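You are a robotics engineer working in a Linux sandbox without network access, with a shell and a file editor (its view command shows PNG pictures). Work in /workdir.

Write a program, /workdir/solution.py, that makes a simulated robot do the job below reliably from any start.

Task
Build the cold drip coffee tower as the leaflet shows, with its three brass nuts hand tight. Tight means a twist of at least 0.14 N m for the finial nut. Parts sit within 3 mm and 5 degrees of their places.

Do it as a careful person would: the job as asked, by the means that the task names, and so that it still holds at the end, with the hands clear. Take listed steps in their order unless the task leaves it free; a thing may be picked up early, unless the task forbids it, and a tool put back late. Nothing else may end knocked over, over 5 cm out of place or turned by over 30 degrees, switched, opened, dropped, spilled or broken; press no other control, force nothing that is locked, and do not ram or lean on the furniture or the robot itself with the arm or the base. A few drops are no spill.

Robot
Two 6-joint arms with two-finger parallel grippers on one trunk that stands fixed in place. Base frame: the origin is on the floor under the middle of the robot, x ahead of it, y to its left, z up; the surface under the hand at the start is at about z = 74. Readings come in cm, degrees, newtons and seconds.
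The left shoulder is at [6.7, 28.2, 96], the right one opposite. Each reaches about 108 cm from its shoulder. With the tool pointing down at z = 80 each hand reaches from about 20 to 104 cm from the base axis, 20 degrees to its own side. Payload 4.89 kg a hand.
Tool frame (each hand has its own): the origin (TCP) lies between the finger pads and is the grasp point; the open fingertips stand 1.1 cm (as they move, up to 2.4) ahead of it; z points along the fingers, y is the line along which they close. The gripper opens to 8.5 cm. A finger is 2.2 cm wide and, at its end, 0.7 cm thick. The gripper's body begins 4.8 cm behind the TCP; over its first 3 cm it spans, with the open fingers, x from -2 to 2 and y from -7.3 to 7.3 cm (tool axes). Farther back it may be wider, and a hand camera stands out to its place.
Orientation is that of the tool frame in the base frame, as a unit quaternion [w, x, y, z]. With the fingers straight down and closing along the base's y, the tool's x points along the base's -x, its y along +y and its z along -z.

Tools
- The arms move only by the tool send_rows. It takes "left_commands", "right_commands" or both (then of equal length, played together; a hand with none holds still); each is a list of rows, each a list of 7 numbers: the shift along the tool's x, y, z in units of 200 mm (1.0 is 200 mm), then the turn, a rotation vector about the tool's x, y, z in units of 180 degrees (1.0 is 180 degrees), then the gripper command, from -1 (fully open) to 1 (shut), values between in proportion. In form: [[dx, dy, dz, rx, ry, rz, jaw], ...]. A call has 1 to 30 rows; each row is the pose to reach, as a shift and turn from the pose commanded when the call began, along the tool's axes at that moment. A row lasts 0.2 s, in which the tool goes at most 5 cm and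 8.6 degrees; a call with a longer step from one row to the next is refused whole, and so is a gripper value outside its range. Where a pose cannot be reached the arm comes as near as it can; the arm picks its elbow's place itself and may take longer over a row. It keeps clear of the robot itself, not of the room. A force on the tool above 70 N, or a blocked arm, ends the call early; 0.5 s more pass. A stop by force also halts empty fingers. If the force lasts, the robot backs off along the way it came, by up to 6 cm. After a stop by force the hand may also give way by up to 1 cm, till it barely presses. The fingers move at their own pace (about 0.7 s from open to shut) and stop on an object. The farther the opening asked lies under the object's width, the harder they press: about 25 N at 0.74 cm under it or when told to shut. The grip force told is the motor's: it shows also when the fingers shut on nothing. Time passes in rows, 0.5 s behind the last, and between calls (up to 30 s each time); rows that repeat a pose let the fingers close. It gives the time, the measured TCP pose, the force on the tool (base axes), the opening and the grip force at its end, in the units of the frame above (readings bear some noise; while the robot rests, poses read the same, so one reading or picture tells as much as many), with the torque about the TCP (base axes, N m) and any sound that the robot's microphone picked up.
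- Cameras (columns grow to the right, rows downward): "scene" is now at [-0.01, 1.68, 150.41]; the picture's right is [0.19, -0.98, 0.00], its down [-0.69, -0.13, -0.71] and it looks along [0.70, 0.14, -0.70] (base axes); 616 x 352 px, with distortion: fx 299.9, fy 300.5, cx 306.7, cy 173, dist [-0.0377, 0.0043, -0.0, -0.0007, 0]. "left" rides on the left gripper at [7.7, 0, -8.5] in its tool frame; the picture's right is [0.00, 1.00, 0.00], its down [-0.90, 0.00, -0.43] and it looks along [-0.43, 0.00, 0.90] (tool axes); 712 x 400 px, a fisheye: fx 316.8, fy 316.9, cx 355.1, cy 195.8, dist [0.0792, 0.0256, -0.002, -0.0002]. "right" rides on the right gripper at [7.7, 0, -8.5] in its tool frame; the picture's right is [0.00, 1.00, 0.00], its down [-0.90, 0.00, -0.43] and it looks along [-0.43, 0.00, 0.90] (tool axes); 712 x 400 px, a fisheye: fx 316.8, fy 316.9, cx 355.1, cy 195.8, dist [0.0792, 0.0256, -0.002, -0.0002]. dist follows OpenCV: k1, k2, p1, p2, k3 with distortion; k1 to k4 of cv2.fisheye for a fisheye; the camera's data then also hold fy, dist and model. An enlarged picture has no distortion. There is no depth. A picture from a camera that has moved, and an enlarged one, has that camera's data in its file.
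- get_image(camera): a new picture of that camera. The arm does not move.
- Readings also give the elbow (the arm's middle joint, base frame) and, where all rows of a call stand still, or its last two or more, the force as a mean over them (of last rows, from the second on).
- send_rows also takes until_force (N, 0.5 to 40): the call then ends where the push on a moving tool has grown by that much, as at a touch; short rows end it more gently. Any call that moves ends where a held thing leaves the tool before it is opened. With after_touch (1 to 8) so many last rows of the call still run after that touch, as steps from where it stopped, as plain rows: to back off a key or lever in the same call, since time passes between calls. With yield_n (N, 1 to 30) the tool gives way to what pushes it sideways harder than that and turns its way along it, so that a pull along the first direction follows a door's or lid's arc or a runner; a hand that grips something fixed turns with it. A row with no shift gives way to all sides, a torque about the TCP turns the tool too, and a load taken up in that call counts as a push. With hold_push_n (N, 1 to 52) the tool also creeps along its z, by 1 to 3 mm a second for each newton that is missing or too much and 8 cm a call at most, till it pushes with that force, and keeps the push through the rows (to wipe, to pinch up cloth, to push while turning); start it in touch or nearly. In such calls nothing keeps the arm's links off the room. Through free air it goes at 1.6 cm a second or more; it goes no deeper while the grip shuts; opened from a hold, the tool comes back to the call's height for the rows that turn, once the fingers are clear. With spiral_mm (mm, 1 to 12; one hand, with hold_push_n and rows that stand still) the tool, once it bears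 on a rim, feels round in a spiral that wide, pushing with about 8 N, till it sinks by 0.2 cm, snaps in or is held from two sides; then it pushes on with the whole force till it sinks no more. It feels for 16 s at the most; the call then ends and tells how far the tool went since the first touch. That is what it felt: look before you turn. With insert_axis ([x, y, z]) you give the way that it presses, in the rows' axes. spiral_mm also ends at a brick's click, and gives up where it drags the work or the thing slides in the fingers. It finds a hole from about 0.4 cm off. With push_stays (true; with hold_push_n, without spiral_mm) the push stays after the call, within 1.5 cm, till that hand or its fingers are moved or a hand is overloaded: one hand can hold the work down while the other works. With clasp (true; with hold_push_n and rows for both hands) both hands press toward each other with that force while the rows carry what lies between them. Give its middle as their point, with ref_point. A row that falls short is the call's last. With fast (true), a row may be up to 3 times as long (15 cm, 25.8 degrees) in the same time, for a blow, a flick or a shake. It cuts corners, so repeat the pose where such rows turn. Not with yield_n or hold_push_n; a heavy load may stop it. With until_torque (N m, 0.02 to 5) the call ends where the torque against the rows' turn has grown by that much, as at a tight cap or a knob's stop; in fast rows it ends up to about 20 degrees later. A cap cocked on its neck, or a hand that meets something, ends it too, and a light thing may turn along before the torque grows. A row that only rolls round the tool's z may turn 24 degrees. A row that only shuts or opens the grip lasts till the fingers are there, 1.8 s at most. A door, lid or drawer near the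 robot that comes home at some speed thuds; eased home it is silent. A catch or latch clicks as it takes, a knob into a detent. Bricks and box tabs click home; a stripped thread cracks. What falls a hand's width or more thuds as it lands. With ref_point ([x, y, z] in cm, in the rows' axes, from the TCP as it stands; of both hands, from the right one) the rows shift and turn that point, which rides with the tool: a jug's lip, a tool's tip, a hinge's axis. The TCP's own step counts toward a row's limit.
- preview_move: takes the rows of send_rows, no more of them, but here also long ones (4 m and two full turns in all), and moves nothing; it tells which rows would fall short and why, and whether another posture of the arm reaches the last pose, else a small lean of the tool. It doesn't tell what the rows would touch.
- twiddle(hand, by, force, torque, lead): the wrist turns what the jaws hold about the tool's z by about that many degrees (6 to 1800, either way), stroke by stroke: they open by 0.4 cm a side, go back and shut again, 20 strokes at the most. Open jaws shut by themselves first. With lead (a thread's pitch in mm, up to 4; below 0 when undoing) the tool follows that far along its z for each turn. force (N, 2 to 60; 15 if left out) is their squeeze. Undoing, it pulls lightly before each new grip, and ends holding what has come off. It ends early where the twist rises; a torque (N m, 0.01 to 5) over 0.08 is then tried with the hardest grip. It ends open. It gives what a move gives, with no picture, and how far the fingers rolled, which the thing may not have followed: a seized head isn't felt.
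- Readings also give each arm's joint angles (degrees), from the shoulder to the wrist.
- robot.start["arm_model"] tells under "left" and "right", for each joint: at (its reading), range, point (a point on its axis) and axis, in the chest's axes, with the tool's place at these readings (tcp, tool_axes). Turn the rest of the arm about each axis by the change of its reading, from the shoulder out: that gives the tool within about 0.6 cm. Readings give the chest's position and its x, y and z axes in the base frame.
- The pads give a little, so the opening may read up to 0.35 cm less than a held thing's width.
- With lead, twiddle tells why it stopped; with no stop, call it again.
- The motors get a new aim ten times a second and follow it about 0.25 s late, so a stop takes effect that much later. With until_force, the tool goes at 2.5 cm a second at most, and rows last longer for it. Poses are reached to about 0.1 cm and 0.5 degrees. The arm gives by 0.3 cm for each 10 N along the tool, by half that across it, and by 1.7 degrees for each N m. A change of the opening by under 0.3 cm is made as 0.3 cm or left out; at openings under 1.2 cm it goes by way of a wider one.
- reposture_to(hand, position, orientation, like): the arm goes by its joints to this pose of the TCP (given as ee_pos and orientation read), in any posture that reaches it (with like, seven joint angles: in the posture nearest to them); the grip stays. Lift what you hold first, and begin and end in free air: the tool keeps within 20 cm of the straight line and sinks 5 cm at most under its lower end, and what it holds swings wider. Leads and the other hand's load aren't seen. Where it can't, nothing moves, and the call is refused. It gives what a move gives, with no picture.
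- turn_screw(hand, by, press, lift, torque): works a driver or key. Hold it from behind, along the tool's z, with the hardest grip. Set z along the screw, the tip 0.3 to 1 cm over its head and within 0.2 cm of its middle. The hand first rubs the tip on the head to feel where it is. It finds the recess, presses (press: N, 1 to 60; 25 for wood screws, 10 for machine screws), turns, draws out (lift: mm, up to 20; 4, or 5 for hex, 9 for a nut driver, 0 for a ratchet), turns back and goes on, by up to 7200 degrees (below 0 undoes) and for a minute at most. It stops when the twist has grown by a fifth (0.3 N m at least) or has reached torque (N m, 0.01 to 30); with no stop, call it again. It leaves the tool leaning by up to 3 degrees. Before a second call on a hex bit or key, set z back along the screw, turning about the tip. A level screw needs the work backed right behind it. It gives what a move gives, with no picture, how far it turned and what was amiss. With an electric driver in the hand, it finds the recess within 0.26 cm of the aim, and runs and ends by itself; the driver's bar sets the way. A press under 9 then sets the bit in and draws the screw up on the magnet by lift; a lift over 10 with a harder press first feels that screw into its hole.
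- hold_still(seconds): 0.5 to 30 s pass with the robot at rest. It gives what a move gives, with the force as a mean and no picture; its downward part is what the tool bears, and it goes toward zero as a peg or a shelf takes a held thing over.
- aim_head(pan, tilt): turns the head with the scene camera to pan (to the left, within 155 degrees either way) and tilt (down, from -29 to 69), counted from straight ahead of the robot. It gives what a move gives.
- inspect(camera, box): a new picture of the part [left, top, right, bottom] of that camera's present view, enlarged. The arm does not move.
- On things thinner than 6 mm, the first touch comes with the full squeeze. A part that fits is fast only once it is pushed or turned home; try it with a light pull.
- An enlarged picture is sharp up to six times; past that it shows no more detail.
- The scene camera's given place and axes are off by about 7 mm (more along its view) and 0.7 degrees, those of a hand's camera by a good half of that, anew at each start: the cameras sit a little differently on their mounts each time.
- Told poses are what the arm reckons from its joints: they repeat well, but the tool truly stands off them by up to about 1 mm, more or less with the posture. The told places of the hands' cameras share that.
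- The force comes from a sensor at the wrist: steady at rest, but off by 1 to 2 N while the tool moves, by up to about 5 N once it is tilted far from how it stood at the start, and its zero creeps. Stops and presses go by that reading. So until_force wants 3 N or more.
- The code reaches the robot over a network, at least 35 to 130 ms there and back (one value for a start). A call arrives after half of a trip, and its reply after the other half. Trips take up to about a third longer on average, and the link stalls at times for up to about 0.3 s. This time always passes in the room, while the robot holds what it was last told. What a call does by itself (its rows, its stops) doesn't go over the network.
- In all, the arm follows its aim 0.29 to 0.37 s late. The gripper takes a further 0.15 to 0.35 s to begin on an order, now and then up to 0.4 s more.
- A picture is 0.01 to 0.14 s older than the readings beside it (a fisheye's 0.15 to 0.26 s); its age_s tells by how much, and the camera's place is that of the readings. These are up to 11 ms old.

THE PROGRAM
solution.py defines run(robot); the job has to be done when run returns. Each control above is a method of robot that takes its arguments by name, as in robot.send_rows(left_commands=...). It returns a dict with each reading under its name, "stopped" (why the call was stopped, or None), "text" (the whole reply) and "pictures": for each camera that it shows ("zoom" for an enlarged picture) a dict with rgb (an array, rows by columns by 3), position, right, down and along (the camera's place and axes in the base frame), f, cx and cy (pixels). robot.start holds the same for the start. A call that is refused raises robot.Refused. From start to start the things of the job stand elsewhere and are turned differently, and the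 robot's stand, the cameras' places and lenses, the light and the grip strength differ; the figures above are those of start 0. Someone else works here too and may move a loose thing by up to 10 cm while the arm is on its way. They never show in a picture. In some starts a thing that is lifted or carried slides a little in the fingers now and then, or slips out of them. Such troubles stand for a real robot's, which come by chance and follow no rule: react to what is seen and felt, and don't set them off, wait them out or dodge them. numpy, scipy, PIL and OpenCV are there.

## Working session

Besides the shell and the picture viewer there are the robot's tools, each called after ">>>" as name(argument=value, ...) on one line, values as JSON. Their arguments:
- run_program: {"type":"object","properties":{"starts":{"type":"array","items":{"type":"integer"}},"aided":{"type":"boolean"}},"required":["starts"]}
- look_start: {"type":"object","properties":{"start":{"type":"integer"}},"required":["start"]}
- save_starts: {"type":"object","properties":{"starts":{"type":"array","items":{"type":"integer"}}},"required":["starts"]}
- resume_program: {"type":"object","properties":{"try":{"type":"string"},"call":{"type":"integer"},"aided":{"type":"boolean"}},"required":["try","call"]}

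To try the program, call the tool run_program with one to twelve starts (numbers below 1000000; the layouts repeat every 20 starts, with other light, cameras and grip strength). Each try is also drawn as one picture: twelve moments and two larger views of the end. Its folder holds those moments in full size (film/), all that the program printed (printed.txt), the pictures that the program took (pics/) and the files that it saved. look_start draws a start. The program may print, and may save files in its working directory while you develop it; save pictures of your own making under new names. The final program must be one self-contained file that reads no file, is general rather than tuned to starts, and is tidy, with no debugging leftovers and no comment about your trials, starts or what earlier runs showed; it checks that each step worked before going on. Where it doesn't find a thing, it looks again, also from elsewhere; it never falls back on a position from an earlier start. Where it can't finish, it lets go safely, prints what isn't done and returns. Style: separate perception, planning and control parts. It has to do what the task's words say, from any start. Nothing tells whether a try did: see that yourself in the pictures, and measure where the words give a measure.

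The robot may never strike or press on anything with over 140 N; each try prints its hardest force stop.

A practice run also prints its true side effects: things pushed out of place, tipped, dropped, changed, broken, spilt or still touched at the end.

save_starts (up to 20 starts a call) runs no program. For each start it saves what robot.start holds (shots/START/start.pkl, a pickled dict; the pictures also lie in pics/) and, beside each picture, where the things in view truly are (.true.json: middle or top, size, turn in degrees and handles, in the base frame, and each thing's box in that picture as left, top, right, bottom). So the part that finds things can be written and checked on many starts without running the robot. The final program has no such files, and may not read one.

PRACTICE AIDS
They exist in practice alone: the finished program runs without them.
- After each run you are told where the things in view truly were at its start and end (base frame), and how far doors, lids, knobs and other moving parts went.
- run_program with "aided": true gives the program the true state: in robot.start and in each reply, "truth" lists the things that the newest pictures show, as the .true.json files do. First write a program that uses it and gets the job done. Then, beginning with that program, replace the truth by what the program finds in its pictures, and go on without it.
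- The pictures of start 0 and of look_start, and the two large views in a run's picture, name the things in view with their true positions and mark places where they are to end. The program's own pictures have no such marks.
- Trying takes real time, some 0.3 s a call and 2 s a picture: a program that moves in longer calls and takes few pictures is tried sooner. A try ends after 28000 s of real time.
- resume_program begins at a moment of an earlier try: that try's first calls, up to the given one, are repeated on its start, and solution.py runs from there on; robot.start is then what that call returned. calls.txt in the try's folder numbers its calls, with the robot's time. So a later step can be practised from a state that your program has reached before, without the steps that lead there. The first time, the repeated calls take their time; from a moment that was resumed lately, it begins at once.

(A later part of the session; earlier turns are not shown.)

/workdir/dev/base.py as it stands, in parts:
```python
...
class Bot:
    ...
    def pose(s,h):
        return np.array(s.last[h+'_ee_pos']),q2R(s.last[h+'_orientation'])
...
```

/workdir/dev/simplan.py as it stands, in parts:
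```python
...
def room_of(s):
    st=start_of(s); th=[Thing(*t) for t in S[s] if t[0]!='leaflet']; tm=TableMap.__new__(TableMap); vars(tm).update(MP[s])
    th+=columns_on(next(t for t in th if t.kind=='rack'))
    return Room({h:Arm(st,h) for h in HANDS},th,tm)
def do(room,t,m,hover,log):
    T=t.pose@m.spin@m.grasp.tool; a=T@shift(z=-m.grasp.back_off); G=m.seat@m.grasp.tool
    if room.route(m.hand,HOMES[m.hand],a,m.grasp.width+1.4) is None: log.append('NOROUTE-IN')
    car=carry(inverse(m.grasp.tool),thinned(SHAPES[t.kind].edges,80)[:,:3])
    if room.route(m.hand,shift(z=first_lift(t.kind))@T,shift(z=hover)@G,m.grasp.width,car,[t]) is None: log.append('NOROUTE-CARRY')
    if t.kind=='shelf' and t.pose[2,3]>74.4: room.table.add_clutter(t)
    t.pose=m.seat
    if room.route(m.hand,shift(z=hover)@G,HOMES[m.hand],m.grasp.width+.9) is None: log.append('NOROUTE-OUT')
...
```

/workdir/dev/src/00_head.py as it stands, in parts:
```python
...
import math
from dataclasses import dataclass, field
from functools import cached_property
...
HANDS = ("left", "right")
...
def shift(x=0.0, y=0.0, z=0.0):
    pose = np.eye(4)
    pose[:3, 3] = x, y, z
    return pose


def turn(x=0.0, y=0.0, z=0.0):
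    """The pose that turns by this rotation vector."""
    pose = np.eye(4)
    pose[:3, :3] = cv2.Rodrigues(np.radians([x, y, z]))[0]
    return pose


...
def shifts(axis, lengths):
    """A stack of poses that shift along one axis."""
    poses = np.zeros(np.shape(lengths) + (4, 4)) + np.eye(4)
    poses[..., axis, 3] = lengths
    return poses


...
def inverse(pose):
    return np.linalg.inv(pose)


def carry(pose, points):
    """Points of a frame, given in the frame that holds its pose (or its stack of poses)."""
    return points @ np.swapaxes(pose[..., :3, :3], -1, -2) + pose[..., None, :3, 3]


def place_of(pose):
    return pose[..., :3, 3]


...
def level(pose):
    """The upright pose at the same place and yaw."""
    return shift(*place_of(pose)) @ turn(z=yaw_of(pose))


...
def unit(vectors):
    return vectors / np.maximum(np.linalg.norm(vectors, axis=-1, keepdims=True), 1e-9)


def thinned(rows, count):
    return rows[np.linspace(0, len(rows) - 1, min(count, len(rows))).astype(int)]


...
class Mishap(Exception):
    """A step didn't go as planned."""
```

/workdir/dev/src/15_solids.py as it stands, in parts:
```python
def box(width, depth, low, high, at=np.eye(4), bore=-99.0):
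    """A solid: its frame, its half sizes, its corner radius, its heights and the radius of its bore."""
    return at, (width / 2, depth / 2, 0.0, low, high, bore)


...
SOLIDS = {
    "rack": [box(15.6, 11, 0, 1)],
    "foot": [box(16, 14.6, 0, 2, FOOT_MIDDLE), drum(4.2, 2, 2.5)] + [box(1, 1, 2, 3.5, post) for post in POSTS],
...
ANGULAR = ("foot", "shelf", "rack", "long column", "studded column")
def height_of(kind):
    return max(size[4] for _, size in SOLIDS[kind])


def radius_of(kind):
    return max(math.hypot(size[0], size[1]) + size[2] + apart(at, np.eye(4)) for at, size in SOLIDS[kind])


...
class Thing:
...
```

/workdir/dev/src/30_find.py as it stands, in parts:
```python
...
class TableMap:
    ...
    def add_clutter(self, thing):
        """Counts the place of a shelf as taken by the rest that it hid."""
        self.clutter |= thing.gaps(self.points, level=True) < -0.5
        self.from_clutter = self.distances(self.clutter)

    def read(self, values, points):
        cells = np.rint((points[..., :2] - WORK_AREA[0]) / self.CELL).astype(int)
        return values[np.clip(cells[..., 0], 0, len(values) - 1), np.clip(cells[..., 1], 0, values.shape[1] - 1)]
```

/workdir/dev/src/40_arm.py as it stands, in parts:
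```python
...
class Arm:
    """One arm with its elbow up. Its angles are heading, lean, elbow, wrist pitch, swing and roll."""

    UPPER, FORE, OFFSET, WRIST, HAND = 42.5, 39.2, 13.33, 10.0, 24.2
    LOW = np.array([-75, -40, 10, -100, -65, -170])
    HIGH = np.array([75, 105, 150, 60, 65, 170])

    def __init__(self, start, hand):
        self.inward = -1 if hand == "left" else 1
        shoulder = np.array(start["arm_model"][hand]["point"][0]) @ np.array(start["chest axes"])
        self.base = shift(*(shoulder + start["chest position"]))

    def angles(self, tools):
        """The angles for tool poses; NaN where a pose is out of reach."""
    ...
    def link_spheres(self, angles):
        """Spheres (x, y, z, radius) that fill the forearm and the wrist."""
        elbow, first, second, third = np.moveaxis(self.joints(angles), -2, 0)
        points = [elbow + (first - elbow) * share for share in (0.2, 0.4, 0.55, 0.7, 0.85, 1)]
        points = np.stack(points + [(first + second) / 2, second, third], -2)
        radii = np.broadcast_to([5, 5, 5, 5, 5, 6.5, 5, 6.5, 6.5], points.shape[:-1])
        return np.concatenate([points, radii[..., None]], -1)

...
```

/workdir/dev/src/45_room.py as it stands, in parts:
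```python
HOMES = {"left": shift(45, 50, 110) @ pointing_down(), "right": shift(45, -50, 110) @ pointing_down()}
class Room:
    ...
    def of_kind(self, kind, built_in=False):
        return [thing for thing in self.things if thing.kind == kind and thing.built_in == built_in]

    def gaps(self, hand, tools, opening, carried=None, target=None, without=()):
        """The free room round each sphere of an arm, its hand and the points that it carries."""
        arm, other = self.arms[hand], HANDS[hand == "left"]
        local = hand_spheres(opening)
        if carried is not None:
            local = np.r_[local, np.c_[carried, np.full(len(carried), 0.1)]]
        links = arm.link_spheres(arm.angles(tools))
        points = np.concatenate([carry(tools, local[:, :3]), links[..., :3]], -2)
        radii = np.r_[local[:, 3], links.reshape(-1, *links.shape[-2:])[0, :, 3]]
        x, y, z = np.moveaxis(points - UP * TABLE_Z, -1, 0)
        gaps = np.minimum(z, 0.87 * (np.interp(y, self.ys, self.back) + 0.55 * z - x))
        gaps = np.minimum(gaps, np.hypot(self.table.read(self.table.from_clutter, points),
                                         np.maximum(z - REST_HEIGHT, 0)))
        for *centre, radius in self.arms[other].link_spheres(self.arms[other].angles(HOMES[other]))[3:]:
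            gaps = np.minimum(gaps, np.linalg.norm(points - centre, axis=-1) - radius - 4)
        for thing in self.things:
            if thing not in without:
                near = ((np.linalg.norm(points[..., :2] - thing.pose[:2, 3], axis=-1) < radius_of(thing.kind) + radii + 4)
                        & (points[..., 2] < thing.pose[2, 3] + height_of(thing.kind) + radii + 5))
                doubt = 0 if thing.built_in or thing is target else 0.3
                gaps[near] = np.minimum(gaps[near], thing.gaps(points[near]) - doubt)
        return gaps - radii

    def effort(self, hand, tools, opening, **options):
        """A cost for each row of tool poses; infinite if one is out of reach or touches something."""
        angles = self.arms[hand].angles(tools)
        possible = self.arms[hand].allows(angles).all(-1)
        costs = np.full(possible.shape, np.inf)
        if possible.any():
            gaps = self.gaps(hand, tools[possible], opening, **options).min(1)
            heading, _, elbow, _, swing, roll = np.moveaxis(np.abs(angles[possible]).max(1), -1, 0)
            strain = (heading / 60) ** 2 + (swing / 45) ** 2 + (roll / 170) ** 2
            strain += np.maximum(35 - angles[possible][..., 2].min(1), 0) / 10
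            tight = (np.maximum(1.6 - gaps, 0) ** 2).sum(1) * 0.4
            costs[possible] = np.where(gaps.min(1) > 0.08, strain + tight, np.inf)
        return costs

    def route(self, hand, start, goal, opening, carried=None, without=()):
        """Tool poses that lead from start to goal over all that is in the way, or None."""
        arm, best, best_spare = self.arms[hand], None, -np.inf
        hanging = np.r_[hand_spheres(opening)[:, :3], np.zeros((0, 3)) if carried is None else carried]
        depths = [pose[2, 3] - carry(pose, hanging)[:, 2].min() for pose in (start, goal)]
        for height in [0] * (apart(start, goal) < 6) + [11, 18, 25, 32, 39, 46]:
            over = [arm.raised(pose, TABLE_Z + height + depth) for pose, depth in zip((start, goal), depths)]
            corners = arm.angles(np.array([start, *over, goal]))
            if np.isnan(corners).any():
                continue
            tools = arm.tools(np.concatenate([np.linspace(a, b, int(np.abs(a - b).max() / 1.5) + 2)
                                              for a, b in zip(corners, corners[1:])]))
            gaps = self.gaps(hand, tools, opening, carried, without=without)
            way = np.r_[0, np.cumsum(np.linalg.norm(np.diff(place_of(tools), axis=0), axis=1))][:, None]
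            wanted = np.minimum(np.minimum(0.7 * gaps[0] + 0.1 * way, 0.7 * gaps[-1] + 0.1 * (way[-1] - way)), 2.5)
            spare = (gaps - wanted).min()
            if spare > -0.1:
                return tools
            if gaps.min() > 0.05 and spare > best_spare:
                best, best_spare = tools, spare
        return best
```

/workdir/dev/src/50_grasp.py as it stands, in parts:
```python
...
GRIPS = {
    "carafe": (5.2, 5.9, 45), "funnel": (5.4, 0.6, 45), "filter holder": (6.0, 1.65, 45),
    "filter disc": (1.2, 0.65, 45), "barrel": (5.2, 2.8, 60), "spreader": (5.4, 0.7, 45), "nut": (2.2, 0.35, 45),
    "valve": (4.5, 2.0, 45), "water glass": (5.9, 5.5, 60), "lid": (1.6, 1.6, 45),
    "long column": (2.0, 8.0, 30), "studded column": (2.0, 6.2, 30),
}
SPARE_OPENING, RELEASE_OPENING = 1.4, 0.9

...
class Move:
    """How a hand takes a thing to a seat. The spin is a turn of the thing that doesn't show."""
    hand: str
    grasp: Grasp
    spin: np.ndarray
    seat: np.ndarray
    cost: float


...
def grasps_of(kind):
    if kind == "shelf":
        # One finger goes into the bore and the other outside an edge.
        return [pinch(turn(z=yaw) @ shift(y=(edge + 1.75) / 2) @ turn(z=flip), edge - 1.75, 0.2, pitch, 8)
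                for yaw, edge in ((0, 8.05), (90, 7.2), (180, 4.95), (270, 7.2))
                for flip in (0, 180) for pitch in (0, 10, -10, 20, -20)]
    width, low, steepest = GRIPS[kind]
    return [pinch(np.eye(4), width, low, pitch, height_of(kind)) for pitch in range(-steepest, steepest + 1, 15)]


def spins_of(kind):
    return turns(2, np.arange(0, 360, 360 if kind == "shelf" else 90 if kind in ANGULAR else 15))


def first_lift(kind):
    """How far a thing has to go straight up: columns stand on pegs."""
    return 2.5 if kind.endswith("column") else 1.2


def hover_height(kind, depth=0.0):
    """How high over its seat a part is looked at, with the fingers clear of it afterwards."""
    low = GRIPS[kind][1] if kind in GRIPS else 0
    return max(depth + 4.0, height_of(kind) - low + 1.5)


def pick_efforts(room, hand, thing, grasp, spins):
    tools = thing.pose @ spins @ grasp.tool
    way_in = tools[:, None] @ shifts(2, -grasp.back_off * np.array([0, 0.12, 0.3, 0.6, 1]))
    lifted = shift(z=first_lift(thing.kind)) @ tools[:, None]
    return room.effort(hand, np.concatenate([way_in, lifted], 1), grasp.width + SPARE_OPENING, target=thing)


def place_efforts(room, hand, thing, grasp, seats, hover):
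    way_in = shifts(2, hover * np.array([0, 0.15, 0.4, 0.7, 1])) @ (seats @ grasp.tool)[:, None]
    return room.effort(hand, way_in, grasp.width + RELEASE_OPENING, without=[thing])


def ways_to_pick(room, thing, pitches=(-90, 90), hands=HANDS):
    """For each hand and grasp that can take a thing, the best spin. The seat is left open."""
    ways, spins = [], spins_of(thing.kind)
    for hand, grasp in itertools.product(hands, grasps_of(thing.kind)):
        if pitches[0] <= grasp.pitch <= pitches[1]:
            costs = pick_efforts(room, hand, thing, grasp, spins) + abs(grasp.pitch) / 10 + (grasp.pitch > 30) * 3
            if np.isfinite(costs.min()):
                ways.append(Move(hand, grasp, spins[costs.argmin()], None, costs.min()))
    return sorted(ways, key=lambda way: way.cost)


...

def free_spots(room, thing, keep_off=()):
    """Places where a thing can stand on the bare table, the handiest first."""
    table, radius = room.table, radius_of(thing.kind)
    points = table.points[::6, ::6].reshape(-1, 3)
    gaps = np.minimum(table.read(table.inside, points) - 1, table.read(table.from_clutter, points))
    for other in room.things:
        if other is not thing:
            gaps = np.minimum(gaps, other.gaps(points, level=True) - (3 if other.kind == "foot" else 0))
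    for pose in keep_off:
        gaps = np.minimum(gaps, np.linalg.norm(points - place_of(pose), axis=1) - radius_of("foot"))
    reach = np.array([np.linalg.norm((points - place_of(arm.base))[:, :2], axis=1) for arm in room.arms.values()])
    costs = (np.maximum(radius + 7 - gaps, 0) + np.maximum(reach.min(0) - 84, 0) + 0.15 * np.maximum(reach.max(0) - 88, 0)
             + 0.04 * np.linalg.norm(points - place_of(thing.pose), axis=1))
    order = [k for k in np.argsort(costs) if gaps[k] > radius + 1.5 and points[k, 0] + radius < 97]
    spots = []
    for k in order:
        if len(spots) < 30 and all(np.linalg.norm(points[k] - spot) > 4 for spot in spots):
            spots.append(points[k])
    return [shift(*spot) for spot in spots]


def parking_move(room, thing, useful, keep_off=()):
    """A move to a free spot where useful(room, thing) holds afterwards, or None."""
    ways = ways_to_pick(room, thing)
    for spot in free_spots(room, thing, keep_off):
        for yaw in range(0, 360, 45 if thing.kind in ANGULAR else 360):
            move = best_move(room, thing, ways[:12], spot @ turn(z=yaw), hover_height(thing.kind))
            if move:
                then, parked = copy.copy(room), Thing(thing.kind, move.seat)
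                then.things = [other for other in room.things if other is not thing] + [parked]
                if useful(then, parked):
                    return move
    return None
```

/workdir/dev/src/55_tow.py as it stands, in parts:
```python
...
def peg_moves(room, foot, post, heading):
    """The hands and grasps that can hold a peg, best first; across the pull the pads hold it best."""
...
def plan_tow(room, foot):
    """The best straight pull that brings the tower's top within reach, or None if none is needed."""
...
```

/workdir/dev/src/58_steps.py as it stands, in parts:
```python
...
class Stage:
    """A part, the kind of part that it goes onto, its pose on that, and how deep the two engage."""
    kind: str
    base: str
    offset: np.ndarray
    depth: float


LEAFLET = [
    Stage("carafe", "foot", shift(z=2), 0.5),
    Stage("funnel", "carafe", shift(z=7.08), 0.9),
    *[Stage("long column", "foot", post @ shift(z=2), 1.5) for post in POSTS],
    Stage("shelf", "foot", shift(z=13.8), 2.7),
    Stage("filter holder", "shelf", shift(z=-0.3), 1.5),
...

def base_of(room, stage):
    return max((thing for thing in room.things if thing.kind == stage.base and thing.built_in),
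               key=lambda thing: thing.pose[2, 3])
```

```bash
cd /workdir; python - <<'E'
s=open('dev/src/40_arm.py').read()
s=s.replace('[5, 5, 5, 5, 5, 6.5, 5, 6.5, 6.5]','[4.6, 4.6, 4.6, 4.6, 4.6, 5.8, 4.6, 5.8, 5.8]').replace('-65, -170]','-65, -172]').replace('65, 170]','65, 172]').replace('-40, 10,','-40, 9,')
open('dev/src/40_arm.py','w').write(s)
s=open('dev/src/15_solids.py').read()
s=s.replace('"rack": [box(15.6, 11, 0, 1)]','"rack": [box(15.6, 11, 0, 1), box(11.4, 7, 1, 2.5)]')
open('dev/src/15_solids.py','w').write(s)
s=open('dev/src/45_room.py').read()
s=s.replace('''    def gaps(self, hand, tools, opening, carried=None, target=None, without=()):''','''    def loose_parts(self):
        return [thing for thing in self.things if not thing.built_in and thing.kind not in ("foot", "rack")]

    def imagined(self, without=(), added=()):
        room = copy.copy(self)
        room.things = [thing for thing in self.things if thing not in without] + list(added)
        return room

    def gaps(self, hand, tools, opening, carried=None, target=None):''')
a=s.index('            if thing not in without:'); b=s.index('        return gaps - radii')
s=s[:a]+'''            off = np.linalg.norm(points[..., :2] - thing.pose[:2, 3], axis=-1) - radius_of(thing.kind)
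            near = np.maximum(off, points[..., 2] - thing.pose[2, 3] - height_of(thing.kind)) < radii + 4
            if near.any():
                doubt = 0 if thing.built_in or thing is target else 0.3
                gaps[near] = np.minimum(gaps[near], thing.gaps(points[near]) - doubt)
'''+s[b:]
s=s.replace('def effort(self, hand, tools, opening, **options):','def effort(self, hand, tools, opening, target=None):').replace('opening, **options).min(1)','opening, target=target).min(1)')
s=s.replace('carried=None, without=()):\n        """Tool','carried=None):\n        """Tool').replace('carried, without=without)','carried)')
open('dev/src/45_room.py','w').write(s)

s=open('dev/src/50_grasp.py').read()
s=s.replace('5.9, 45), "funnel"','5.9, 52), "funnel"').replace('2.8, 60)','2.8, 52)').replace('5.5, 60)','5.5, 52)').replace('1.65, 45)','1.65, 52)').replace('2.0, 45)','2.0, 52)')
s=s.replace('SPARE_OPENING,','PITCHES = (0, 15, -15, 30, -30, 38, -38, 45, -45, 52, -52)\nSPARE_OPENING,',1)
s=s.replace('for pitch in range(-steepest, steepest + 1, 15)]','for pitch in PITCHES if abs(pitch) <= steepest]').replace('else 15))','else 10))')
s=s.replace('''    """How a hand takes a thing to a seat. The spin is a turn of the thing that doesn't show."""
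''','''    """How a hand takes a thing to a seat. The spin is a turn of the thing that doesn't show."""
    thing: Thing
''')
a=s.index('def place_efforts'); b=s.index('def free_spots')
s=s[:a]+'''def place_efforts(room, way, seats, hover):
    way_in = shifts(2, hover * np.array([0, 0.15, 0.4, 0.7, 1])) @ (seats @ way.grasp.tool)[:, None]
    return room.imagined([way.thing]).effort(way.hand, way_in, way.grasp.width + RELEASE_OPENING)


def ways_to_pick(room, thing, pitches=(-90, 90)):
    """For each hand and grasp that can take a thing, the best spin. The seat is left open."""
    spins = spins_of(thing.kind)
    for grasp, hand in itertools.product(grasps_of(thing.kind), HANDS):
        if pitches[0] <= grasp.pitch <= pitches[1]:
            costs = pick_efforts(room, hand, thing, grasp, spins) + abs(grasp.pitch) / 10 + (grasp.pitch > 30) * 3
            if np.isfinite(costs.min()):
                yield Move(thing, hand, grasp, spins[costs.argmin()], None, costs.min())


def can_pick(room, thing, pitches=(-90, 90)):
    return next(ways_to_pick(room, thing, pitches), None) is not None


def cheapest(moves):
    return min((move for move in moves if move and np.isfinite(move.cost)), key=lambda move: move.cost, default=None)


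def completed(room, way, seat, hover):
    """A way to pick, with the best spin for setting the thing on a seat."""
    seats = seat @ spins_of(way.thing.kind)
    costs = way.cost + place_efforts(room, way, seats, hover)
    return replace(way, seat=seats[costs.argmin()], cost=costs.min())


def fitting_move(room, thing, seat, hover):
    """A move into the tower: nuts need an upright tool, and the camera has to see the seat."""
    ways = ways_to_pick(room, thing, (0, 0) if thing.kind == "nut" else (-15, 30))
    return cheapest(completed(room, way, seat, hover) for way in ways)


'''+s[b:]
a=s.index('def parking_move')
s=s[:a]+'''def is_handy(room, thing):
    return can_pick(room, thing, (0, 0))


def parking_move(room, thing, useful=is_handy, keep_off=()):
    """A move to a free spot where useful(room, thing) holds afterwards, or None."""
    ways = sorted(ways_to_pick(room, thing), key=lambda way: way.cost)[:10]
    for spot in free_spots(room, thing, keep_off) if ways else ():
        for yaw in range(0, 360, 45 if thing.kind in ANGULAR else 360):
            move = cheapest(completed(room, way, spot @ turn(z=yaw), hover_height(thing.kind)) for way in ways)
            if move:
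                parked = Thing(thing.kind, move.seat)
                if useful(room.imagined([thing], [parked]), parked):
                    return move
    return None


def barring(room, way):
    """The loose parts that keep the arm from picking in this way."""
    others = [part for part in room.loose_parts() if part is not way.thing]
    return [part for part in others if np.isinf(
        pick_efforts(room.imagined(others, [part]), way.hand, way.thing, way.grasp, way.spin[None])[0])]


def freeing_move(room, thing, useful=is_handy, keep_off=()):
    """A move that parks a thing or, where the arm can't get at it, one of the parts in the way."""
    move = parking_move(room, thing, useful, keep_off)
    if move:
        return move
    ways = ways_to_pick(room.imagined([part for part in room.loose_parts() if part is not thing]), thing)
    for way in sorted(ways, key=lambda way: len(barring(room, way)) + 0.1 * way.cost):
        for part in barring(room, way):
            move = parking_move(room, part, lambda then, parked: is_handy(then, parked)
                                and parked not in barring(then, way), keep_off)
            if move:
                return move
    return None
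'''
open('dev/src/50_grasp.py','w').write(s)
h=open('dev/src/00_head.py').read().replace('dataclass, field','dataclass, replace'); open('dev/src/00_head.py','w').write(h)
s=open('dev/src/55_tow.py').read()
s=s.replace('Move(hand, grasp','Move(foot, hand, grasp')
open('dev/src/55_tow.py','w').write(s)
s=open('dev/src/58_steps.py').read()
s=s.replace('''    depth: float
''','''    depth: float

    @property
    def hover(self):
        return hover_height(self.kind, self.depth)
''')
s=s.replace('''def base_of(room, stage):
''','''def base_of(room, stage):
    """The topmost part of the kind that a stage goes onto."""
''')
s+='''

def seat_of(room, stage):
    return level(base_of(room, stage).pose) @ stage.offset


def with_stages(room, stages):
    """The room as it will be once these stages stand."""
    for stage in stages:
        room = room.imagined(added=[Thing(stage.kind, seat_of(room, stage), built_in=True)])
    return room


def rescuing_move(room, stages):
    """A move that fetches a part which the next stage would put out of the arms' reach, or None."""
    bare = room.imagined(room.loose_parts())
    for part in room.loose_parts():
        if part.kind != stages[0].kind and not can_pick(with_stages(bare, stages[:1]).imagined(added=[part]), part):
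            move = freeing_move(room, part, lambda then, parked: can_pick(
                with_stages(then, stages[:[stage.kind for stage in stages].index(parked.kind)]), parked, (0, 15)))
            if move:
                return move
    return None


def next_move(room, stages):
    """The next move for the stages that are left, and the stage that it fits (None if it only parks)."""
    move = rescuing_move(room, stages)
    if move:
        return move, None
    now = list(itertools.takewhile(lambda stage: stage.kind == stages[0].kind, stages))
    parts = room.of_kind(stages[0].kind)
    fits = [(fitting_move(room, part, seat_of(room, stage), stage.hover), stage) for stage in now for part in parts]
    if any(move for move, _ in fits):
        return min((fit for fit in fits if fit[0]), key=lambda fit: fit[0].cost)
    seat, hover = seat_of(room, now[0]), now[0].hover
    for plan, part in itertools.product((parking_move, freeing_move), parts):
        move = plan(room, part, lambda then, parked: fitting_move(then, parked, seat, hover))
        if move:
            return move, None
    raise Mishap(f"no arm finds a way to fit the {stages[0].kind}")
'''
open('dev/src/58_steps.py','w').write(s)
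s=open('dev/simplan.py').read()
a=s.index('def do(')
s=s[:a]+'''def do(room,m,hover,log):
    t=m.thing; T=t.pose@m.spin@m.grasp.tool; a=T@shift(z=-m.grasp.back_off); G=m.seat@m.grasp.tool
    if room.route(m.hand,HOMES[m.hand],a,m.grasp.width+1.4) is None: log.append('NOROUTE-IN')
    car=carry(inverse(m.grasp.tool),thinned(SHAPES[t.kind].edges,80)[:,:3])
    if room.imagined([t]).route(m.hand,shift(z=first_lift(t.kind))@T,shift(z=hover)@G,m.grasp.width,car) is None: log.append('NOROUTE-CARRY')
    if t.kind=='shelf' and t.pose[2,3]>74.4: room.table.add_clutter(t)
    t.pose=m.seat
    if room.route(m.hand,shift(z=hover)@G,HOMES[m.hand],m.grasp.width+.9) is None: log.append('NOROUTE-OUT')
def sim(s,jit=0):
    room=room_of(s); foot=room.of_kind('foot')[0]; log=[]; t0=time.time(); p0=place_of(foot.pose)[:2].round()
    try:
        for it in range(20):
            tow=plan_tow(room,foot)
            if tow is None: break
            if tow.in_the_way:
                m=freeing_move(room,tow.in_the_way[0],keep_off=tow.path)
                do(room,m,hover_height(m.thing.kind),log); log.append('park '+m.thing.kind)
            else:
                h=unit((tow.path[-1]@tow.post-tow.path[0]@tow.post)[:2,3]); m=peg_moves(room,foot,tow.post,h)[0]
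                foot.pose=tow.path[min(10,len(tow.path)-1)]; log.append(f'T{m.hand[0]}{m.grasp.pitch or ""}')
        log.append(f'{p0}->{place_of(foot.pose)[:2].round()}'); foot.built_in=True
        stages=list(LEAFLET)
        for it in range(50):
            if not stages: break
            m,st=next_move(room,stages); do(room,m,st.hover if st else hover_height(m.thing.kind),log)
            if st: m.thing.built_in=True; stages=[x for x in stages if x is not st]
            log.append(f'{m.thing.kind[:4] if st else m.thing.kind[:5].upper()}:{m.hand[0]}{m.grasp.pitch or ""}')
    except Mishap as e: log.append('!!!'+str(e))
    print(s,round(time.time()-t0),' '.join(log),flush=True)
if __name__=='__main__':
    for s in sys.argv[1:]: sim(int(s))
'''
open('dev/simplan.py','w').write(s)
E
cat > dev/simall.sh <<'E'
export OMP_NUM_THREADS=1 OPENBLAS_NUM_THREADS=1; cd /workdir; (python dev/simplan.py 0 1 2 3 4 5 6 7 8 9 > /tmp/p0.txt 2>&1 & python dev/simplan.py 10 11 12 13 14 15 16 17 18 19 > /tmp/p1.txt 2>&1; wait); cat /tmp/p0.txt /tmp/p1.txt
E
time bash dev/simall.sh
```

```text
0 10 park filter disc park nut Tl Tl [82. 18.]->[75. 11.] cara:l funn:l long:r long:r15 long:r15 shel:l filt:l15 filt:l15 barr:r15 spre:l stud:r stud:l15 stud:l15 shel:l20 nut:l NUT:l15 nut:l NUT:l15 nut:l valv:r15 wate:r15 lid:l15
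1 7 park filter disc Tl Tl [81.  7.]->[72.  1.] cara:l funn:l long:r long:r long:r shel:l filt:l filt:r15 barr:r spre:r stud:r stud:r stud:r shel:l nut:l nut:r nut:l valv:r wate:r30 lid:r15
2 7 Tl Tl [79.  8.]->[72.  6.] cara:l15 funn:l long:r long:r15 long:r15 shel:l filt:l filt:r15 barr:r spre:r stud:r stud:r stud:r15 shel:l nut:l nut:l NUT:l30 nut:l NOROUTE-CARRY valv:r15 wate:r30 lid:r15
3 6 Tl Tl [82. -0.]->[73. -1.] cara:l funn:l long:r long:r long:r shel:l filt:l filt:l15 barr:r spre:r stud:r stud:r stud:r15 shel:l nut:l NUT:l-38 nut:l NUT:l-38 nut:l NOROUTE-CARRY valv:r wate:r30 lid:r15
4 11 park nut Tl Tl Tl [80. 23.]->[68. 15.] cara:l funn:l long:r long:r long:r shel:l filt:l filt:r15 barr:l15 spre:l stud:l stud:r stud:r15 shel:l nut:l nut:r NUT:r30 nut:l valv:l wate:l15 lid:r30
5 10 park nut Tr15 Tr15 Tr15 [85.  9.]->[72.  8.] cara:l funn:l long:r long:r long:r15 shel:l filt:l filt:l-15 barr:r15 spre:r stud:r stud:r stud:r15 shel:l nut:l nut:r nut:l valv:r15 wate:r30 lid:r15
6 14 park valve Tl Tl Tl [88.  5.]->[76.  5.] cara:l funn:l long:r long:r long:r15 shel:l filt:l filt:r30 barr:r spre:r stud:r stud:r stud:r15 shel:l nut:l NUT:l15 nut:l NOROUTE-CARRY NUT:l15 nut:l valv:r15 WATER:l-45 wate:r15 lid:l15
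7 10 park nut Tl Tl [82. 16.]->[74. 12.] cara:l15 funn:l long:r long:r15 long:r15 shel:l filt:l filt:r15 barr:l spre:r15 stud:r stud:r15 stud:l15 shel:l nut:l nut:r NUT:r15 nut:l VALVE:r-38 valv:r15 wate:l15 lid:l15
8 13 park nut park nut Tr Tr Tr Tr [87.  4.]->[74. -8.] cara:l funn:l long:r long:r long:r shel:l filt:l filt:r15 barr:r WATER:r30 STUDD:r15 STUDD:r STUDD:r SPREA:r-45 spre:r stud:r stud:l stud:r shel:l nut:r nut:l NUT:l15 nut:r valv:r wate:r lid:r15
9 13 park filter disc park lid Tl Tl Tl [86. 19.]->[74. 11.] cara:l funn:l15 long:r long:r15 long:r15 shel:l filt:l filt:r15 barr:r15 spre:r15 stud:r stud:r15 stud:r30 shel:l nut:l nut:r NUT:l15 nut:l valv:r15 WATER:l-52 wate:l15 lid:l15
10 10 park nut park nut park water glass Tl15 Tl15 Tl Tr Tr [101.   3.]->[77.  1.] cara:l funn:l long:r long:r long:r15 shel:l filt:l filt:r15 STUDD:r STUDD:r STUDD:r BARRE:r-52 barr:l spre:r stud:r stud:r stud:r15 shel:l nut:r nut:r NUT:r30 nut:l valv:r15 wate:r15 lid:r15
11 6 Tl [77. 14.]->[75. 10.] cara:l funn:l long:r long:r long:r15 shel:l filt:l filt:l15 barr:r15 spre:r15 stud:r stud:r15 stud:r30 shel:l nut:l nut:r NUT:r15 nut:l valv:r15 wate:r30 lid:r30
12 10 park barrel Tl Tl [83. 11.]->[74.  9.] cara:l funn:l long:r long:r long:r15 shel:l filt:l filt:r15 barr:r spre:l stud:r stud:r15 stud:r15 shel:l nut:r NUT:l15 nut:l NUT:r15 nut:l valv:r15 WATER:l-45 wate:r15 lid:r30
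13 11 park filter disc Tl Tl [80. 24.]->[72. 20.] cara:l funn:l long:r long:l long:l15 shel:l filt:l filt:l15 barr:r30 spre:r15 stud:l15 stud:l15 stud:l30 shel:l NUT:l15 nut:l NUT:r30 nut:l NUT:r15 nut:l VALVE:l-45 valv:l wate:r30 lid:r30
14 13 park barrel park nut Tl Tl [77. 20.]->[69. 15.] cara:l funn:l long:r long:l15 long:r shel:l filt:l filt:r15 barr:r spre:r15 stud:r stud:l stud:r15 shel:l nut:r NUT:l15 nut:l NUT:r-15 nut:l valv:l15 wate:r15 lid:l30
15 15 park nut park valve Tl Tl Tl [86. 20.]->[75.  9.] cara:l funn:l long:r long:r15 long:r15 shel:l filt:l filt:r15 barr:r30 spre:l stud:r stud:r15 stud:r30 shel:l nut:l nut:r NUT:r15 nut:l valv:l wate:l30 LID:r-45 lid:r30
16 9 park filter disc Tl [77. 15.]->[74. 11.] cara:l funn:l long:r long:r15 long:r shel:l filt:l filt:r15 barr:r spre:r15 stud:r stud:r15 stud:r30 shel:l nut:l nut:l NUT:r30 nut:l valv:r30 WATER:r-52 wate:l15 lid:r30
17 8 Tl Tl Tl [82.  3.]->[72. -0.] cara:l funn:l long:r long:r long:r shel:l filt:l filt:r15 barr:r30 spre:r stud:r stud:r stud:r15 shel:l nut:r NUT:l15 nut:l NUT:l15 nut:l valv:r WATER:r-52 wate:r lid:r15
18 9 park nut park valve Tr Tr [81.  3.]->[74. -4.] cara:l funn:l long:r long:r long:r shel:l filt:l filt:r barr:r30 spre:r15 stud:r stud:r stud:r shel:l nut:l nut:r NUT:l30 nut:r valv:r WATER:r-45 wate:r lid:r15
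19 11 park nut park nut park nut Tr15 Tr15 Tl Tl [90.  9.]->[72.  3.] cara:l funn:l long:r long:r long:r shel:l filt:l filt:r15 barr:r spre:r stud:r stud:r stud:r shel:l nut:r nut:r NUT:l15 nut:l valv:r15 wate:r15 lid:r15
real	1m44.212s
user	2m48.067s
sys	0m5.695s
```

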